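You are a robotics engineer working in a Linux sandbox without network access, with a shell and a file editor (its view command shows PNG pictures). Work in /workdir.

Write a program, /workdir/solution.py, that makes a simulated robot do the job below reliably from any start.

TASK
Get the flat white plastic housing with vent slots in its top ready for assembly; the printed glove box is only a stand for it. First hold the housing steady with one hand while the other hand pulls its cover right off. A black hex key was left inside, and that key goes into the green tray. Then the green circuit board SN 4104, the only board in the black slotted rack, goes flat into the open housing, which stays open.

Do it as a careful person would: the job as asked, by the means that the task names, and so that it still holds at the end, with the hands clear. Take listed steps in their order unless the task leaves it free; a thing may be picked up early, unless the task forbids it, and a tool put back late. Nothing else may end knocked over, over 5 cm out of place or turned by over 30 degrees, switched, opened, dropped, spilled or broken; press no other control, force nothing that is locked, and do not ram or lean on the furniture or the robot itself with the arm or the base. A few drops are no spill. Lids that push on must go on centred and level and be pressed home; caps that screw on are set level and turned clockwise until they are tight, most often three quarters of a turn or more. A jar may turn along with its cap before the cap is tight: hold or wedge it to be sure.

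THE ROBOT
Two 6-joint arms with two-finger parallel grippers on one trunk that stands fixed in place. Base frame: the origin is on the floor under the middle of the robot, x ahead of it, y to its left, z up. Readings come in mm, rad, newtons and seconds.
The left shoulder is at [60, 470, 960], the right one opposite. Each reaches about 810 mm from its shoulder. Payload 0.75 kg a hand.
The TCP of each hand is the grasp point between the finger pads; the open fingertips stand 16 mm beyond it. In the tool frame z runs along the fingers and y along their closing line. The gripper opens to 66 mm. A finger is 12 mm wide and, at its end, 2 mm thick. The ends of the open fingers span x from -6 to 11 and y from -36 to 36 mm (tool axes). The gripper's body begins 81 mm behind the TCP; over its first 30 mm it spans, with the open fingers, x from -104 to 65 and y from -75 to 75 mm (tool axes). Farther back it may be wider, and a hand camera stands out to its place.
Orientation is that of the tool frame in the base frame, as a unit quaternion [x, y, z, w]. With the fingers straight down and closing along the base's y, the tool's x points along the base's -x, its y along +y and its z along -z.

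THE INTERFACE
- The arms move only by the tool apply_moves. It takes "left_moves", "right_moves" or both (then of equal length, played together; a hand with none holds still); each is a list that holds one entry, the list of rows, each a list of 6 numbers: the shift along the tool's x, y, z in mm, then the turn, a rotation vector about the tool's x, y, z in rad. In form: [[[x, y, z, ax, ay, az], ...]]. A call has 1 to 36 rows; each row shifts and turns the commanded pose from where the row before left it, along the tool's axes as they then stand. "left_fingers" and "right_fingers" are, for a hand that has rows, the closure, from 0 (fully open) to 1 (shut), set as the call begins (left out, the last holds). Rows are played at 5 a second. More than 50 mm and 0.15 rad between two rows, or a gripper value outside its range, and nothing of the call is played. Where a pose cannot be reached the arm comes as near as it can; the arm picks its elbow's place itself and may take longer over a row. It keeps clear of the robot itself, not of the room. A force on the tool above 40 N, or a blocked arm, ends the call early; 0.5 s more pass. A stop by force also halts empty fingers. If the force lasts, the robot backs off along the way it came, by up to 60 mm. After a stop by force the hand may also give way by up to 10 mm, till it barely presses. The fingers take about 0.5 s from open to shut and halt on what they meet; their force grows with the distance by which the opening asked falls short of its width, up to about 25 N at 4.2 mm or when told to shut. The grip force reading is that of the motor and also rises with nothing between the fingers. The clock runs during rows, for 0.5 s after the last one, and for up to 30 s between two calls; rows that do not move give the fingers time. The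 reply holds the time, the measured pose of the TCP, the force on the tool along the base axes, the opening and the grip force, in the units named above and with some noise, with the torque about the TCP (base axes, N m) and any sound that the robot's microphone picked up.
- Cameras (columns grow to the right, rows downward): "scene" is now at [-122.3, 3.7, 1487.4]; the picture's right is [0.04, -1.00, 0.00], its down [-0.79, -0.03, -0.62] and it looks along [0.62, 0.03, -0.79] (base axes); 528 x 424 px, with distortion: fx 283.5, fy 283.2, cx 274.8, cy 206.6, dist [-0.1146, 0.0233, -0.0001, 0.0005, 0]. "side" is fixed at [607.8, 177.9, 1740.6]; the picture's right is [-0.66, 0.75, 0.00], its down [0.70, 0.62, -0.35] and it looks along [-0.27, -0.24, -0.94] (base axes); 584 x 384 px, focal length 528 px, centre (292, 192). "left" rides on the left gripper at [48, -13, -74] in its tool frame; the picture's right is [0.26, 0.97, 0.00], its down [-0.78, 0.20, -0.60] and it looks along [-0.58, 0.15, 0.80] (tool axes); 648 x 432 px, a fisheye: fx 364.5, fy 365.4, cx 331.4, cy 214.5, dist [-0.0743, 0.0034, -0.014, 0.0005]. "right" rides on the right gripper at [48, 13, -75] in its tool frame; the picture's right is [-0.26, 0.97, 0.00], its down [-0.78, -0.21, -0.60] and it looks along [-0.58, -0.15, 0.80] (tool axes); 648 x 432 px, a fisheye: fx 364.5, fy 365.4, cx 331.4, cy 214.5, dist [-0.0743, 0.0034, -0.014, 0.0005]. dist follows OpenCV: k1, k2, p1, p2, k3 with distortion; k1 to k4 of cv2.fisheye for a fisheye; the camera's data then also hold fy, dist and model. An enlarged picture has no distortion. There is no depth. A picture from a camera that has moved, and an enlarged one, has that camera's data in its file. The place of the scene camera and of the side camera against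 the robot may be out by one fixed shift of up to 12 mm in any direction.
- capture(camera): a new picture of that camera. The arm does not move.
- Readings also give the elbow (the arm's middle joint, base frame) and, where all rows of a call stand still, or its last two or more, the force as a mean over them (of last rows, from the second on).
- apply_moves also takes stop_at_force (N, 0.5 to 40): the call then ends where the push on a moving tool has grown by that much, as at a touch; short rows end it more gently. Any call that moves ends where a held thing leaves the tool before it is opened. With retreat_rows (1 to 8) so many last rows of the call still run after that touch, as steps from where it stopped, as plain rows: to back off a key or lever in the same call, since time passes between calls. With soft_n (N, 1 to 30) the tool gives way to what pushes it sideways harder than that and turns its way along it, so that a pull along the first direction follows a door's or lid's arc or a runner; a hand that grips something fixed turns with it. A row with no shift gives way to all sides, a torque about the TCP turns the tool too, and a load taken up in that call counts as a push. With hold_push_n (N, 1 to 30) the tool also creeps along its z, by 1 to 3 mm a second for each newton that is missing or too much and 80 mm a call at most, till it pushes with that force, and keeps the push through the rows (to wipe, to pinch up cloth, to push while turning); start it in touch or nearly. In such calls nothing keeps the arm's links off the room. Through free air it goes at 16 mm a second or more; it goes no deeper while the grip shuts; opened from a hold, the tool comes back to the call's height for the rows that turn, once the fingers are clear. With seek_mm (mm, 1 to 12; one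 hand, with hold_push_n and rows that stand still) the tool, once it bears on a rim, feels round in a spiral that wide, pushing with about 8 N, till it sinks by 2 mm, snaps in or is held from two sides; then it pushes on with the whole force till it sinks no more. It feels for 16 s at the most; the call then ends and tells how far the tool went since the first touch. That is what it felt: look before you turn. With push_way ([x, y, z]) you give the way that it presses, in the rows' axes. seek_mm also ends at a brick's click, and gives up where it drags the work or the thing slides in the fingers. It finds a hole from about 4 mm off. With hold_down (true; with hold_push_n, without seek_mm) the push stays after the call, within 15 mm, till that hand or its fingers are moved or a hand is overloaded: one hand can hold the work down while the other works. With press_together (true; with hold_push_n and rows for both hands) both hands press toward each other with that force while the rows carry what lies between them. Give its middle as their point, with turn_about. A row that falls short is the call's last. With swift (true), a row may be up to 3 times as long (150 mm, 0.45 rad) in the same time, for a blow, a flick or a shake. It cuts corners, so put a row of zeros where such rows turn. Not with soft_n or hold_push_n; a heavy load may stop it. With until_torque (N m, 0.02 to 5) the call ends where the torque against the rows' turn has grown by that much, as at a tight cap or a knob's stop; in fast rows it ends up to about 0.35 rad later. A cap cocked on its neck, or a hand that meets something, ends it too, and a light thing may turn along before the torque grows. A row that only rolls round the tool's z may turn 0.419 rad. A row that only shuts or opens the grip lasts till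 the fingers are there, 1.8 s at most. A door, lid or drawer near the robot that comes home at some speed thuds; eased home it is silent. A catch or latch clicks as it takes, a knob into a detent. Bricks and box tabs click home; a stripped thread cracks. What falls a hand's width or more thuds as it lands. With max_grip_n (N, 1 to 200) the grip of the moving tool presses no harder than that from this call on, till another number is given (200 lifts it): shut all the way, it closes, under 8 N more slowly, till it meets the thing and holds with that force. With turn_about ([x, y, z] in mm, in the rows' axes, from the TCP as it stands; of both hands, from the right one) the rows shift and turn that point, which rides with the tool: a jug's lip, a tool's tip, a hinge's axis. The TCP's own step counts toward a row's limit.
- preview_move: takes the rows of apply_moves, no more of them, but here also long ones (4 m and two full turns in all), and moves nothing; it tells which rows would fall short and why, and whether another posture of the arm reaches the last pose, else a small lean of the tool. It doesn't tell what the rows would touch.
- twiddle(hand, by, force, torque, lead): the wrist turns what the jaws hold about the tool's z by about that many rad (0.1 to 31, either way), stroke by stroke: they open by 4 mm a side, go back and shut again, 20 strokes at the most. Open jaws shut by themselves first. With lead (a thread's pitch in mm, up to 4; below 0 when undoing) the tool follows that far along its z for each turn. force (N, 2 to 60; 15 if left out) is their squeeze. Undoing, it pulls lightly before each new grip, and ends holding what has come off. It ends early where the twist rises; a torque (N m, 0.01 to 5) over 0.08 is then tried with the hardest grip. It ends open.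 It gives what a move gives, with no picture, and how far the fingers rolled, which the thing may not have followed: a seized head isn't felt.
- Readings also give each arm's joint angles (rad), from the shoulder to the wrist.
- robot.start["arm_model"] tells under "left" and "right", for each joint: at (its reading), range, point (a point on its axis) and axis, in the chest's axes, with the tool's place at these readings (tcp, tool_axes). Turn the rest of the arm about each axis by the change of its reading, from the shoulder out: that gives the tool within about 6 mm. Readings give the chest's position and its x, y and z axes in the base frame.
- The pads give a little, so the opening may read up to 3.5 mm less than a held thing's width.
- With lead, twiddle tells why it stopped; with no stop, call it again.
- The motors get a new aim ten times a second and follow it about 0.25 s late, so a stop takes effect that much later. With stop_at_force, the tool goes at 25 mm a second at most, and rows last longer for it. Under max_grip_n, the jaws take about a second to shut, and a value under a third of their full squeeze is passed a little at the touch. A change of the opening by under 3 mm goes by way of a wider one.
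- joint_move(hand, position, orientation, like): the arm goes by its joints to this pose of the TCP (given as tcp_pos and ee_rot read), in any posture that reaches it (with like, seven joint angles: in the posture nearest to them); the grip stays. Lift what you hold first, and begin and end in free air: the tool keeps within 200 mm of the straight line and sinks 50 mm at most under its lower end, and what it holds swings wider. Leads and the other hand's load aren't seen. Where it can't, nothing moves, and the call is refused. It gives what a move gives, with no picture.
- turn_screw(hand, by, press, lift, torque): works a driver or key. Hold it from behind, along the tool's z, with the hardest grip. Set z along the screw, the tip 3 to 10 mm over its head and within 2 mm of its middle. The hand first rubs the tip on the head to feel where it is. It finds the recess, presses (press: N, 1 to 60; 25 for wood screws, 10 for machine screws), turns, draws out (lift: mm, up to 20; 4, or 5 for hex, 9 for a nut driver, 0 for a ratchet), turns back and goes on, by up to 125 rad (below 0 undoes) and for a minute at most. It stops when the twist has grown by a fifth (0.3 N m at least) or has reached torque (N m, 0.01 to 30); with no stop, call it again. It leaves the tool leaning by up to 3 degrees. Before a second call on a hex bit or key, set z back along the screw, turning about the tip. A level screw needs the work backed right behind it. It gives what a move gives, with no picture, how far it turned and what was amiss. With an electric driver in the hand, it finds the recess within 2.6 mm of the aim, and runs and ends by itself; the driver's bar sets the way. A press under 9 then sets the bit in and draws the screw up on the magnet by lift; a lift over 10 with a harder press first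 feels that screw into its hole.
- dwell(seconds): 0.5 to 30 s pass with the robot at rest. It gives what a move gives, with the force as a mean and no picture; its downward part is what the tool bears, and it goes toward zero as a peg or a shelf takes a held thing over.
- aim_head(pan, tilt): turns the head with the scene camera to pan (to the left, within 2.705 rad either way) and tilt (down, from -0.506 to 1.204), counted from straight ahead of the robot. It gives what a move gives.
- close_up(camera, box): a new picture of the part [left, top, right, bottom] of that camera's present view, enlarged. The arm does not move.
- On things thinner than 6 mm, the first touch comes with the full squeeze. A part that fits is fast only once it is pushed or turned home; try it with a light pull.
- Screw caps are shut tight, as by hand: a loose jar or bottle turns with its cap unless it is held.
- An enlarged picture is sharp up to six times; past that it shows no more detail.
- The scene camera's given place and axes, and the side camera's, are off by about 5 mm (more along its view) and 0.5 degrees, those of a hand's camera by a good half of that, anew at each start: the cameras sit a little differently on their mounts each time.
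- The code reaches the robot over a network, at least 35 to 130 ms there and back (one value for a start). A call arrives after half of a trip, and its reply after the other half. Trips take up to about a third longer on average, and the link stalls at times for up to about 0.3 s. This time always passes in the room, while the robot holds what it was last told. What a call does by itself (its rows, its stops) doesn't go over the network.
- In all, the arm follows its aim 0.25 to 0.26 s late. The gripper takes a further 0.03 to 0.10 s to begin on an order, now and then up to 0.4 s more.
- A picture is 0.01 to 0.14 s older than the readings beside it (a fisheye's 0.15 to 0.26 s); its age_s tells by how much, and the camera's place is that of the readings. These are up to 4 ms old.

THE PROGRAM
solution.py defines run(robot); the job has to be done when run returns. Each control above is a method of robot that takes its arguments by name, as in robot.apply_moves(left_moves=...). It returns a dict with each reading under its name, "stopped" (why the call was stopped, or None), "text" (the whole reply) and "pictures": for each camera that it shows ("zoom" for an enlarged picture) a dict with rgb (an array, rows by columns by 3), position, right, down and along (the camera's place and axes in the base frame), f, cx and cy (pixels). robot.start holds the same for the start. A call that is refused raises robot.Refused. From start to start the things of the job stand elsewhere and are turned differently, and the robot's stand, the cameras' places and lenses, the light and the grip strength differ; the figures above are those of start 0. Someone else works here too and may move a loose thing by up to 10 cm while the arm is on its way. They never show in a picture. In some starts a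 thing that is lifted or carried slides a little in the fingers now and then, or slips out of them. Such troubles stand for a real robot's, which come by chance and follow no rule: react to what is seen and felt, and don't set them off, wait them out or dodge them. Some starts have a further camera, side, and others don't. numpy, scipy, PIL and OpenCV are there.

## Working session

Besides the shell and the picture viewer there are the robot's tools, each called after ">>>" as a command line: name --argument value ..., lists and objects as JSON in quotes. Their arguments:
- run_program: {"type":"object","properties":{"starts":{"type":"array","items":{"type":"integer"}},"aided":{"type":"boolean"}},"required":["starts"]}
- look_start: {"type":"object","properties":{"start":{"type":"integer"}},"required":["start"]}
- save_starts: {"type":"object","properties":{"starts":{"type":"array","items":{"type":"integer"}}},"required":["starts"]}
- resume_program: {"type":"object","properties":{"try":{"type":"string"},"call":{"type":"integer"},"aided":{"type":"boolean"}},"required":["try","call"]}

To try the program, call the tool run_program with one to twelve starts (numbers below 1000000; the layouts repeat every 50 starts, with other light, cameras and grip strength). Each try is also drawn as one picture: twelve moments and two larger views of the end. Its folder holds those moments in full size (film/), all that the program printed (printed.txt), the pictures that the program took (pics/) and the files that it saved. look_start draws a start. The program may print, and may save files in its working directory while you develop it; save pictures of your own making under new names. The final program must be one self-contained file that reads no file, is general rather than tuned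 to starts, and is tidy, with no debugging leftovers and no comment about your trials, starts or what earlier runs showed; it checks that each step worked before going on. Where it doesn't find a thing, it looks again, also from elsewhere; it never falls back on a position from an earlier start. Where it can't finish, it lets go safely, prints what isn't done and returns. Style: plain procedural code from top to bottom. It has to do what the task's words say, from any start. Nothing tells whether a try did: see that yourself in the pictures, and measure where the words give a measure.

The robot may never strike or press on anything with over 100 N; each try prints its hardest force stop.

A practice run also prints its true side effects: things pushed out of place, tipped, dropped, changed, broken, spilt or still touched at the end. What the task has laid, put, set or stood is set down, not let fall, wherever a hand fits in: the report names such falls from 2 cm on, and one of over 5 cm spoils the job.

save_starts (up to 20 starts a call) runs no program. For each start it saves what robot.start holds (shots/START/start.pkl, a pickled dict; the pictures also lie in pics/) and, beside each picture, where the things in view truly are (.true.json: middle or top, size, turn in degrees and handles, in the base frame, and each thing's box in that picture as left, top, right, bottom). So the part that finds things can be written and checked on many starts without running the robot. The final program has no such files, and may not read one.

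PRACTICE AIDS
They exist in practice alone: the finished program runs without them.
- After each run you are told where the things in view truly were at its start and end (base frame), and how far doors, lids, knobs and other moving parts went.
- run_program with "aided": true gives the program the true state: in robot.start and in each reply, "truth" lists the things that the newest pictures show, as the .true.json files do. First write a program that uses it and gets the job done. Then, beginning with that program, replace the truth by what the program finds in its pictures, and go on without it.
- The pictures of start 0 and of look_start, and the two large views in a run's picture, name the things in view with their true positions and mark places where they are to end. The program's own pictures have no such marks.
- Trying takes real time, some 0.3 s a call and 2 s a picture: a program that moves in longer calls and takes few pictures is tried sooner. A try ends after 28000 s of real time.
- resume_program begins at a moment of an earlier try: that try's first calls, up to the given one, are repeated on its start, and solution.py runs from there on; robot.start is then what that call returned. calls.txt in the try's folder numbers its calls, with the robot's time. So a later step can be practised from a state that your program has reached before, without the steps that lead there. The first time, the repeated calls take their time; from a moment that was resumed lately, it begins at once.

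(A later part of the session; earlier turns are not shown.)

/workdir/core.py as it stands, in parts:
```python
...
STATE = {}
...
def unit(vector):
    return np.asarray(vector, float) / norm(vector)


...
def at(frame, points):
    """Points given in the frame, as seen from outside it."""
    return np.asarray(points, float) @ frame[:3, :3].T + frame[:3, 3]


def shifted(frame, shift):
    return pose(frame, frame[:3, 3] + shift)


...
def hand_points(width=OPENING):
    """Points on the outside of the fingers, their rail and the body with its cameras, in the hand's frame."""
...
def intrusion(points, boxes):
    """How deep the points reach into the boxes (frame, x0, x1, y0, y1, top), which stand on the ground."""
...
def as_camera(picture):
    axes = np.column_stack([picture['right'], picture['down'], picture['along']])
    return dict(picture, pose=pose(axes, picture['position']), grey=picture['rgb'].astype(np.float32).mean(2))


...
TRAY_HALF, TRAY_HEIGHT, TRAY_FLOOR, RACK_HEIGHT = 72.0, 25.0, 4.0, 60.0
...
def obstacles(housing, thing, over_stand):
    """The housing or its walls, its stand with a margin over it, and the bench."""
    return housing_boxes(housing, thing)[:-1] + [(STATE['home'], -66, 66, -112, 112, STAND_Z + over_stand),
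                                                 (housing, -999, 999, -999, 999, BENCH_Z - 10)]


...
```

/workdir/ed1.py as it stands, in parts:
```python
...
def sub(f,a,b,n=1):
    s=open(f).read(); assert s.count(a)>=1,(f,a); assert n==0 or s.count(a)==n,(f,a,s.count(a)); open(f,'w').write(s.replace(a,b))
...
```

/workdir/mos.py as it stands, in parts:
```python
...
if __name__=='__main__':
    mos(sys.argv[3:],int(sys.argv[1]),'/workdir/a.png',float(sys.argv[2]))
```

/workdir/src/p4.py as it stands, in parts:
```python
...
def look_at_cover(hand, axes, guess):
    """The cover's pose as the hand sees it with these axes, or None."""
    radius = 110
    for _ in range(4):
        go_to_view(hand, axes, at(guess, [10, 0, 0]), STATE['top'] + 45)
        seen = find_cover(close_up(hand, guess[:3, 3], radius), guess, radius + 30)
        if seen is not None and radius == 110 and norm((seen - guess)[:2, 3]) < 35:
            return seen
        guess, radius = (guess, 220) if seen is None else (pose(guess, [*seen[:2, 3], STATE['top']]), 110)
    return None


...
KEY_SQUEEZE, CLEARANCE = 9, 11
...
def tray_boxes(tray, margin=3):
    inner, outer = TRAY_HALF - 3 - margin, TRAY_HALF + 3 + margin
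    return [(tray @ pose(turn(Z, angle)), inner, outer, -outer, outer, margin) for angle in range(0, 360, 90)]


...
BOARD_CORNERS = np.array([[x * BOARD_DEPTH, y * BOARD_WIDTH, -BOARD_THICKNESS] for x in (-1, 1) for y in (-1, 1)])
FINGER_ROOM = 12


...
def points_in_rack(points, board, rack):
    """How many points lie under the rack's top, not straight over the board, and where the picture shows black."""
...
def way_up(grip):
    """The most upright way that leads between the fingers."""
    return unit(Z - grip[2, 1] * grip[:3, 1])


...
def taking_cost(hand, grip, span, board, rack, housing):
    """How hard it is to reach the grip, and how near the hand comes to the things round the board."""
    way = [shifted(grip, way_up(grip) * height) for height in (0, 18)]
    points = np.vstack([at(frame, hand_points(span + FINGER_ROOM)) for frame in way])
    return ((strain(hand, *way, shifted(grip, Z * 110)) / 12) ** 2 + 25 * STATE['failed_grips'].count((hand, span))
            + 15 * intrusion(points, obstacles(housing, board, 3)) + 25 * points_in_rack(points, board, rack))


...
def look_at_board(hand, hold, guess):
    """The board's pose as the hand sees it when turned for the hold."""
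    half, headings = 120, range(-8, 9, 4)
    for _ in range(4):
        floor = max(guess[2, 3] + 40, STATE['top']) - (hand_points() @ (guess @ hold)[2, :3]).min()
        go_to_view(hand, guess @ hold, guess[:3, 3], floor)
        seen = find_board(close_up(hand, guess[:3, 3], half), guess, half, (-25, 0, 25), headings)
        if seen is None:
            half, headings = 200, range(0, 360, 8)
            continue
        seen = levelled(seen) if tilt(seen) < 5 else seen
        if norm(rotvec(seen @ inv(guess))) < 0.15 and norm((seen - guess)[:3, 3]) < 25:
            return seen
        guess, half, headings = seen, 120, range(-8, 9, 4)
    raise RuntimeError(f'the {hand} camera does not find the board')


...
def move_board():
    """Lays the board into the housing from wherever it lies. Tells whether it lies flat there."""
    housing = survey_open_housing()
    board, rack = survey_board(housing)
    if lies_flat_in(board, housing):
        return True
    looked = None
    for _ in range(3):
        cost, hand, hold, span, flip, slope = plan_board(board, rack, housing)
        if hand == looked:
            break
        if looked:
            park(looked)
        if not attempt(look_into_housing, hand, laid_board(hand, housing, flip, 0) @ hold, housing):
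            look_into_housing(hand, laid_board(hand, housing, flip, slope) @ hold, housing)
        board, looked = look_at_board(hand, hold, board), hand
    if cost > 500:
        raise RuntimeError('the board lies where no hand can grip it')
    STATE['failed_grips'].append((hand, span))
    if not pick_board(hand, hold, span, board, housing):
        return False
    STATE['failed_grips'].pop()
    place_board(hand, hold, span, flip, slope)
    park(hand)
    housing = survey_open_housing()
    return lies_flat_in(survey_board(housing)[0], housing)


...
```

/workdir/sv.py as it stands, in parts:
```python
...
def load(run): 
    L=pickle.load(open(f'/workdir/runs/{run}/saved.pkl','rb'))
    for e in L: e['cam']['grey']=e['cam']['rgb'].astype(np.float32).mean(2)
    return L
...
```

```bash
cd /workdir && cat > an47.py <<'E'
import glob,pickle,numpy as np
for f in sorted(glob.glob('runs/0[34]*/saved.pkl')):
    try: S=pickle.load(open(f,'rb'))
    except Exception as e: continue
    out=[]
    for s in S:
        if s['tag']=='green_around':
            k=s['truth'].get('hex key'); t=s['truth'].get('pass tray')
            if k: out.append((k.get('tilt'),int(k['centre'][2]),int(s['hands']['left'][2,3]-s['top']+900)))
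    if out: print(f.split('/')[1],out)
E
python3 an47.py; grep -c "lost what" runs/*/log.txt | grep -v ":0"
```

```text
033_start12 [(3, 838, 841)]
033_start25 [(1, 838, 838)]
033_start42 [(0, 837, 839)]
033_start51 [(0, 840, 841)]
033_start7 [(0, 840, 840)]
033_start79 [(0, 838, 838)]
033_start94 [(3, 868, 868)]
033_start98 [(1, 838, 837)]
036_start105 [(0, 839, 840)]
036_start108 [(0, 841, 839)]
036_start109 [(0, 837, 836)]
036_start110 [(0, 839, 839)]
036_start111 [(3, 839, 839)]
036_start115 [(0, 836, 838)]
036_start116 [(4, 837, 837)]
036_start117 [(0, 838, 837)]
036_start119 [(0, 833, 836)]
036_start120 [(0, 839, 837)]
036_start121 [(0, 837, 837)]
037_start23 [(88, 850, 850), (180, 839, 838), (179, 840, 839), (179, 839, 838), (179, 839, 838), (180, 838, 837)]
037_start24 [(163, 851, 837)]
037_start30 [(117, 864, 866), (1, 836, 837)]
038_start23 [(0, 839, 837), (180, 838, 837), (160, 858, 862)]
038_start27 [(3, 850, 851), (0, 839, 836), (179, 838, 836), (59, 836, 836)]
038_start28 [(86, 852, 846), (179, 837, 837), (88, 834, 848)]
038_start34 [(95, 846, 849)]
038_start35 [(0, 838, 838), (179, 845, 843), (90, 845, 857), (0, 841, 836)]
038_start36 [(19, 862, 845), (2, 840, 836), (44, 849, 835)]
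039_start27 [(179, 839, 837)]
039_start28 [(94, 841, 848), (157, 861, 848), (90, 847, 862)]
039_start38 [(19, 858, 840), (1, 839, 835), (1, 840, 835), (0, 839, 834), (0, 839, 835), (0, 839, 835), (1, 841, 836)]
039_start40 [(7, 875, 863), (122, 873, 858), (180, 837, 835)]
039_start41 [(8, 833, 835)]
040_start27 [(179, 837, 836), (56, 843, 837), (125, 858, 858)]
040_start34 [(92, 867, 868), (148, 866, 862), (91, 834, 846), (177, 839, 838)]
040_start38 [(19, 863, 846), (0, 839, 835), (177, 839, 837), (180, 840, 837), (166, 860, 845)]
040_start43 [(0, 835, 834), (88, 850, 836)]
040_start45 [(0, 838, 836), (63, 838, 837)]
041_start123 [(0, 850, 848)]
041_start124 [(0, 839, 839)]
041_start127 [(0, 838, 837)]
041_start128 [(1, 838, 838)]
041_start130 [(1, 856, 857)]
041_start133 [(0, 837, 836)]
041_start134 [(4, 846, 847)]
041_start135 [(23, 859, 847)]
041_start136 [(1, 841, 840)]
041_start138 [(0, 841, 838)]
041_start140 [(1, 862, 861)]
041_start141 [(0, 836, 836)]
043_start126 [(5, 833, 835)]
runs/034_start48/log.txt:2
runs/036_start113/log.txt:1
runs/036_start116/log.txt:1
runs/037_start30/log.txt:2
runs/038_start27/log.txt:3
runs/038_start28/log.txt:1
runs/038_start36/log.txt:2
runs/039_start27/log.txt:2
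runs/039_start34/log.txt:1
runs/039_start40/log.txt:3
runs/039_start41/log.txt:3
runs/040_start27/log.txt:1
runs/040_start34/log.txt:2
runs/040_start38/log.txt:1
runs/040_start43/log.txt:3
runs/040_start45/log.txt:1
runs/041_start134/log.txt:1
runs/041_start135/log.txt:3
```

```bash
cd /workdir && ls runs/042_start126/pics/*.png | sed 's/.*\///' | awk -F_ '$1>=570' | tr '\n' ' '; python3 - <<'E'
import cv2,numpy as np,glob,json
ims=[]
for f in sorted(glob.glob('/workdir/runs/042_start126/pics/*_zoom.png')):
    n=int(f.split('/')[-1][:3])
    if not 576<n<650: continue
    if json.load(open(f.replace('png','json')))['position'][2]>1400 and n>580: continue
    im=cv2.imread(f); im=cv2.resize(im,(400,int(400*im.shape[0]/im.shape[1])))
    c=np.zeros((400,400,3),np.uint8); c[:min(400,im.shape[0])]=im[:400]; cv2.putText(c,str(n),(5,20),0,0.7,(0,0,255),2); ims.append(c)
while len(ims)%4: ims.append(0*ims[0])
cv2.imwrite('/workdir/a.png',np.vstack([np.hstack(ims[i:i+4]) for i in range(0,len(ims),4)]))
E
```

```text
571_scene.png 572_zoom.png 574_scene.png 575_zoom.png 577_scene.png 578_zoom.png 580_zoom.png 584_zoom.png 586_zoom.png 588_zoom.png 591_zoom.png 595_scene.png 596_zoom.png 598_scene.png 599_zoom.png 601_scene.png 602_zoom.png 604_zoom.png 608_zoom.png 610_zoom.png 612_zoom.png 615_zoom.png 619_scene.png 620_zoom.png 622_scene.png 623_zoom.png 625_scene.png 626_zoom.png 628_zoom.png 632_zoom.png 636_zoom.png 649_scene.png 650_zoom.png 652_scene.png 653_zoom.png 655_scene.png 656_zoom.png 658_zoom.png 662_zoom.png 666_zoom.png 677_scene.png 678_zoom.png 681_zoom.png 688_scene.png 689_zoom.png 691_zoom.png 701_scene.png 702_zoom.png 704_zoom.png 713_scene.png 714_zoom.png 716_scene.png 717_zoom.png 
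```

View /workdir/a.png

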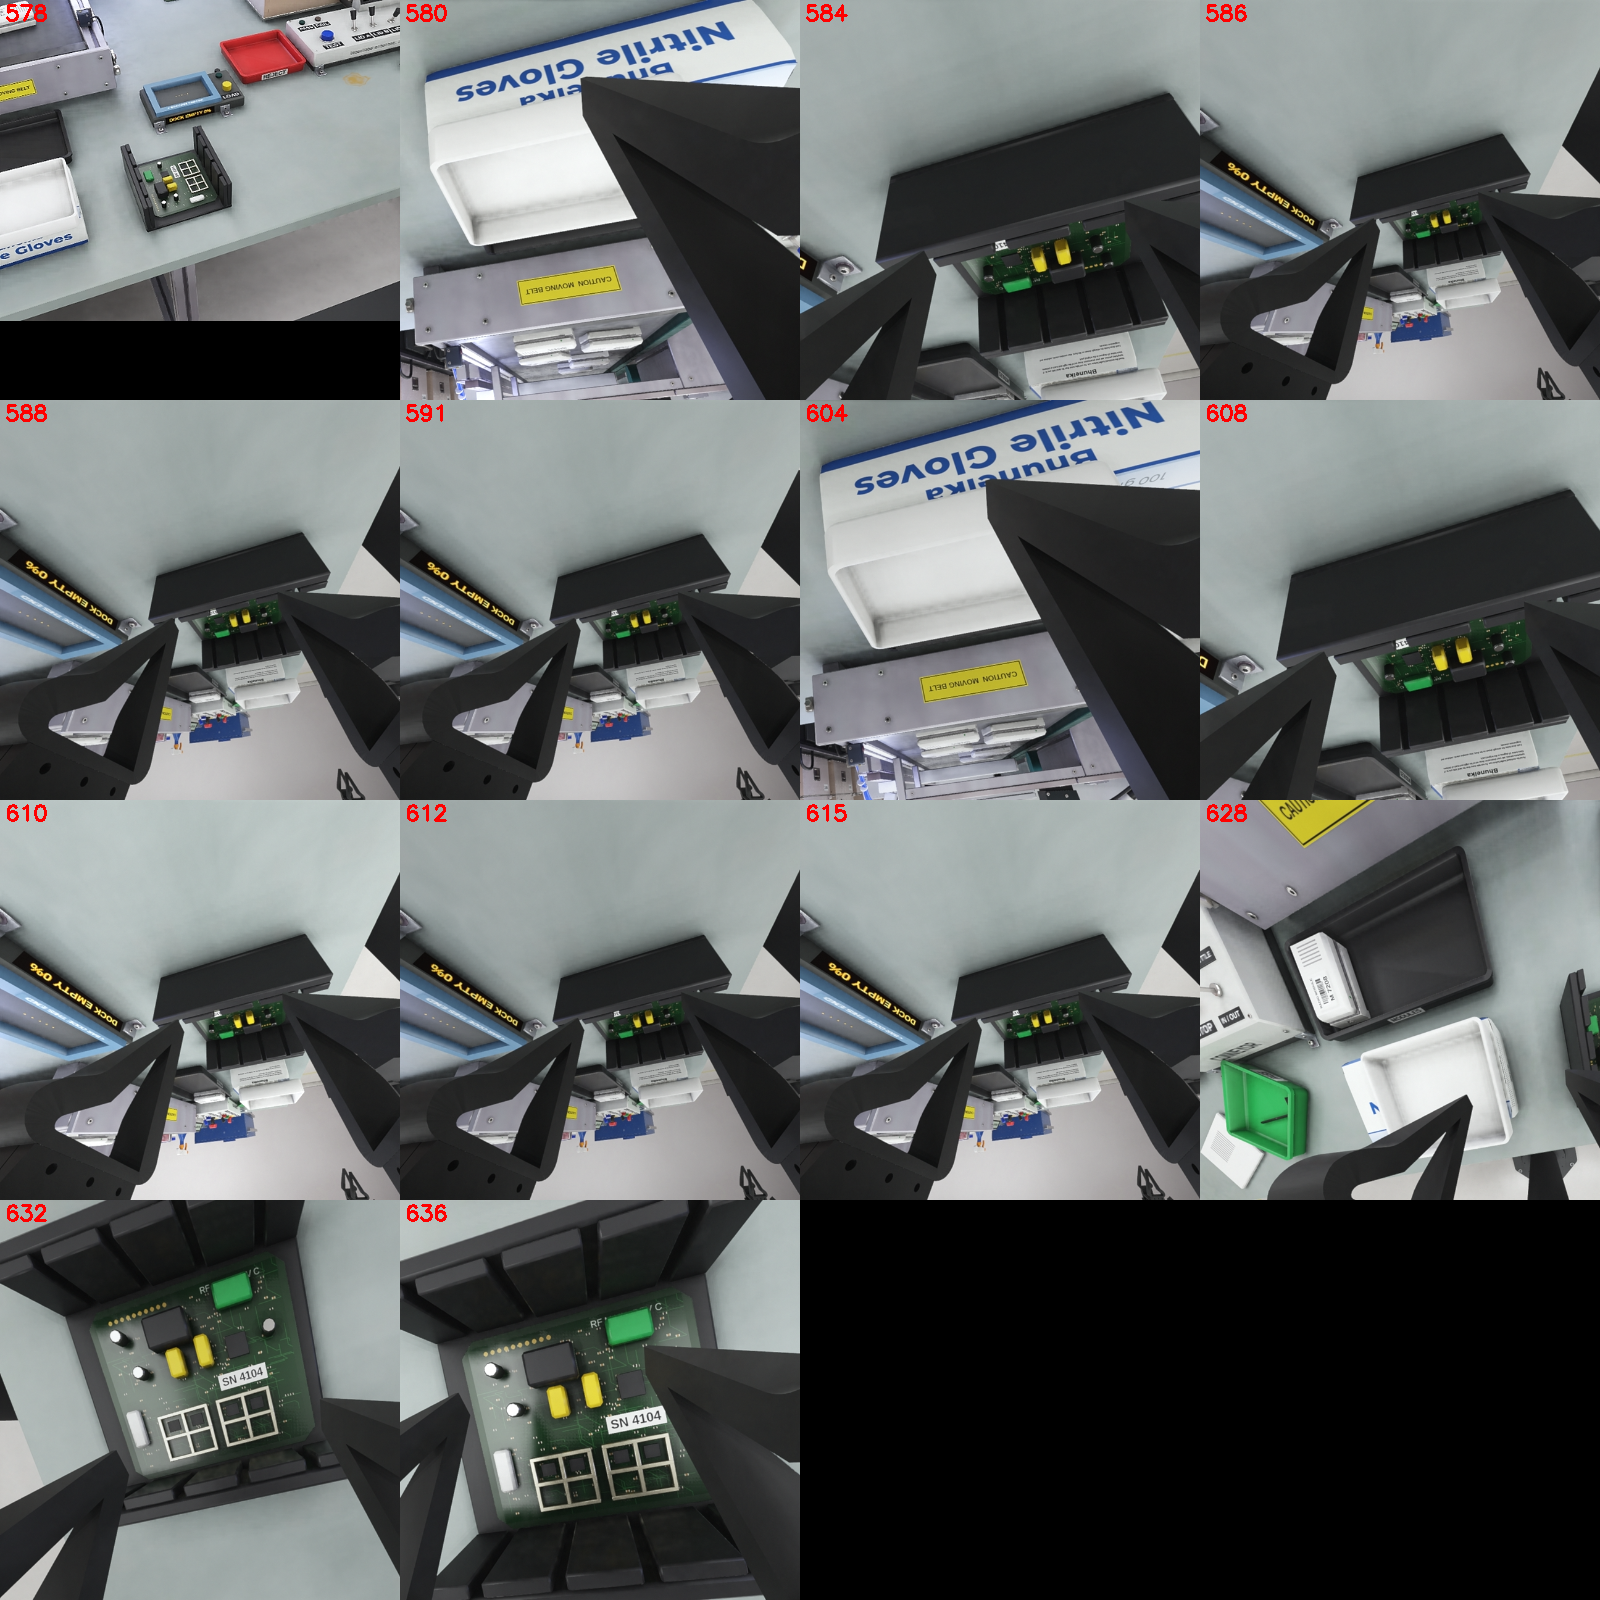

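```bash
cd /workdir && cp -r src src_v11 && cat ed1.py && grep -n "CLEARANCE\|failed_grips" src/p*.py
```

```text
import re
def sub(f,a,b,n=1):
    s=open(f).read(); assert s.count(a)>=1,(f,a); assert n==0 or s.count(a)==n,(f,a,s.count(a)); open(f,'w').write(s.replace(a,b))
def block(f,start,end,new):
    s=open(f).read(); i=s.index(start); j=s.index(end,i) if end else len(s); open(f,'w').write(s[:i]+new+s[j:])
src/p3.py:7:                 key_fell=False, failed_grips=[],
src/p4.py:279:KEY_SQUEEZE, CLEARANCE = 9, 11
src/p4.py:380:    shift_hand('left', Z * (RIM_Z - FLOOR_Z + CLEARANCE - 2), 6)
src/p4.py:409:    boxes, options = obstacles(housing, tray, CLEARANCE) + tray_boxes(tray), []
src/p4.py:424:    stand = housing_boxes(housing, tray, CLEARANCE) + housing_boxes(STATE['home'], tray, CLEARANCE)[1:]
src/p4.py:425:    hover = shifted(lay, Z * (TRAY_HEIGHT - TRAY_FLOOR + CLEARANCE))
src/p4.py:426:    arrived = carry('left', hover, load, stand + tray_boxes(tray, CLEARANCE - 1))
src/p4.py:557:    return ((strain(hand, *way, shifted(grip, Z * 110)) / 12) ** 2 + 25 * STATE['failed_grips'].count((hand, span))
src/p4.py:687:    STATE['failed_grips'].append((hand, span))
src/p4.py:690:    STATE['failed_grips'].pop()
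```

```bash
cd /workdir && python3 - <<'E'
from ed1 import *
f='src/p4.py'
sub(f,"KEY_SQUEEZE, CLEARANCE = 9, 11","KEY_SQUEEZE, CLEARANCE, TRAY_CLEARANCE = 9, 14, 21")
sub(f,"Z * (TRAY_HEIGHT - TRAY_FLOOR + CLEARANCE))","Z * (TRAY_HEIGHT - TRAY_FLOOR + TRAY_CLEARANCE))")
sub(f,"tray_boxes(tray, CLEARANCE - 1))","tray_boxes(tray, TRAY_CLEARANCE - 1))")
sub(f,'''    """How hard it is to reach the grip, and how near the hand comes to the things round the board."""
    way = [shifted(grip, way_up(grip) * height) for height in (0, 18)]
    points = np.vstack([at(frame, hand_points(span + FINGER_ROOM)) for frame in way])
''','''    """How hard it is to reach the grip, to keep clear of the things round the board and to see it past the rack."""
    way = [shifted(grip, way_up(grip) * height) for height in (0, 18)]
    points = np.vstack([at(frame, hand_points(span + FINGER_ROOM)) for frame in way])
    sight = at(board, SHIELDS_MIDDLE) - np.outer(range(15, 150, 15), grip[:3, :3] @ unit([-0.3, 0, 1]))
''')
sub(f,'''            + 15 * intrusion(points, obstacles(housing, board, 3)) + 25 * points_in_rack(points, board, rack))''',
'''            + 15 * intrusion(points, obstacles(housing, board, 3))
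            + 25 * points_in_rack(np.vstack([points, sight]), board, rack))''')
sub(f,'''FINGER_ROOM = 12
''','''SHIELDS_MIDDLE = np.array([-31, -2, 4])
FINGER_ROOM = 12
''')
sub(f,'''    """The board's pose as the hand sees it when turned for the hold."""''','''    """The board's pose as the hand sees it when turned for the hold, or None."""''')
sub(f,'''    raise RuntimeError(f'the {hand} camera does not find the board')''','''    return None''')
sub(f,'''        board, looked = look_at_board(hand, hold, board), hand
''','''        board, looked = look_at_board(hand, hold, board), hand
        if board is None:
            STATE['failed_grips'].append((hand, span))
            raise RuntimeError(f'the {hand} camera does not find the board')
''')
E
./mk.sh exp.py; cat lg.sh ls.sh; grep -h "plan_board" runs/04[13]*/log.txt | cut -c1-120
```

```text
#!/bin/bash
d=$(ls -d /workdir/runs/*_start$1 | tail -1); grep -v "close_up\|capture" $d/log.txt | sed 's/, /,/g; s/  */ /g; s/\[ /[/g; s/ \]/]/g; s/\. / /g; s/\.\]/]/g; s/find_//' | cut -c1-${2:-170}
#!/bin/bash
# short log: only looks, notes, and moves with events
./lg.sh $1 ${2:-170} | grep -v "^#.*op[0-9.]* *$"
  = plan_board (16, 'right', array([ 0. ,  0.5, -0.9]), 35.5, 0, 0)
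  = plan_board (16, 'right', array([ 0. ,  0.5, -0.9]), 35.5, 0, 0)
  = plan_board (24, 'right', array([ 0. ,  0.6, -0.8]), 35.5, 0, 0)
  = plan_board (24, 'right', array([ 0. ,  0.6, -0.8]), 35.5, 0, 0)
  = plan_board (20, 'right', array([ 0. ,  0.6, -0.8]), 35.5, 0, 0)
  = plan_board (20, 'right', array([ 0. ,  0.6, -0.8]), 35.5, 0, 0)
  = plan_board (46, 'right', array([ 0. ,  0.7, -0.7]), 35.5, 0, 0)
  = plan_board (47, 'right', array([ 0. ,  0.7, -0.7]), 35.5, 0, 0)
  = plan_board (36, 'right', array([ 0. ,  0.7, -0.7]), 35.5, 0, 0)
  = plan_board (34, 'right', array([ 0. ,  0.7, -0.7]), 35.5, 0, 0)
  = plan_board (30, 'right', array([ 0. ,  0.7, -0.7]), 35.5, 0, 0)
  = plan_board (29, 'right', array([ 0. ,  0.7, -0.7]), 35.5, 0, 0)
  = plan_board (37, 'right', array([ 0. ,  0.7, -0.7]), 35.5, 0, 0)
  = plan_board (36, 'right', array([ 0. ,  0.7, -0.7]), 35.5, 0, 0)
  = plan_board (89, 'right', array([-0. , -0.5, -0.9]), 35.5, 180, 0)
  = plan_board (87, 'right', array([-0. , -0.5, -0.9]), 35.5, 180, 0)
  = plan_board (38, 'right', array([ 0. ,  0.7, -0.7]), 35.5, 0, 0)
  = plan_board (38, 'right', array([ 0. ,  0.7, -0.7]), 35.5, 0, 0)
  = plan_board (231, 'right', array([ 0.1, -0. , -1. ]), 23.0, 180, 12)
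  = plan_board (94, 'right', array([-0. , -0.5, -0.9]), 35.5, 180, 0)
  = plan_board (23, 'right', array([ 0. ,  0.6, -0.8]), 35.5, 0, 0)
  = plan_board (23, 'right', array([ 0. ,  0.6, -0.8]), 35.5, 0, 0)
  = plan_board (31, 'right', array([ 0. ,  0.6, -0.8]), 35.5, 0, 0)
  = plan_board (29, 'right', array([ 0. ,  0.6, -0.8]), 35.5, 0, 0)
  = plan_board (13, 'right', array([ 0. ,  0.5, -0.9]), 35.5, 0, 0)
  = plan_board (13, 'right', array([ 0. ,  0.5, -0.9]), 35.5, 0, 0)
  = plan_board (53, 'right', array([ 0. ,  0.7, -0.7]), 35.5, 0, 0)
  = plan_board (48, 'right', array([ 0. ,  0.7, -0.7]), 35.5, 0, 0)
  = plan_board (213, 'right', array([ 0.4,  0. , -0.9]), 26.5, 0, 18)
  = plan_board (202, 'right', array([ 0.5,  0. , -0.9]), 26.5, 0, 15)
```

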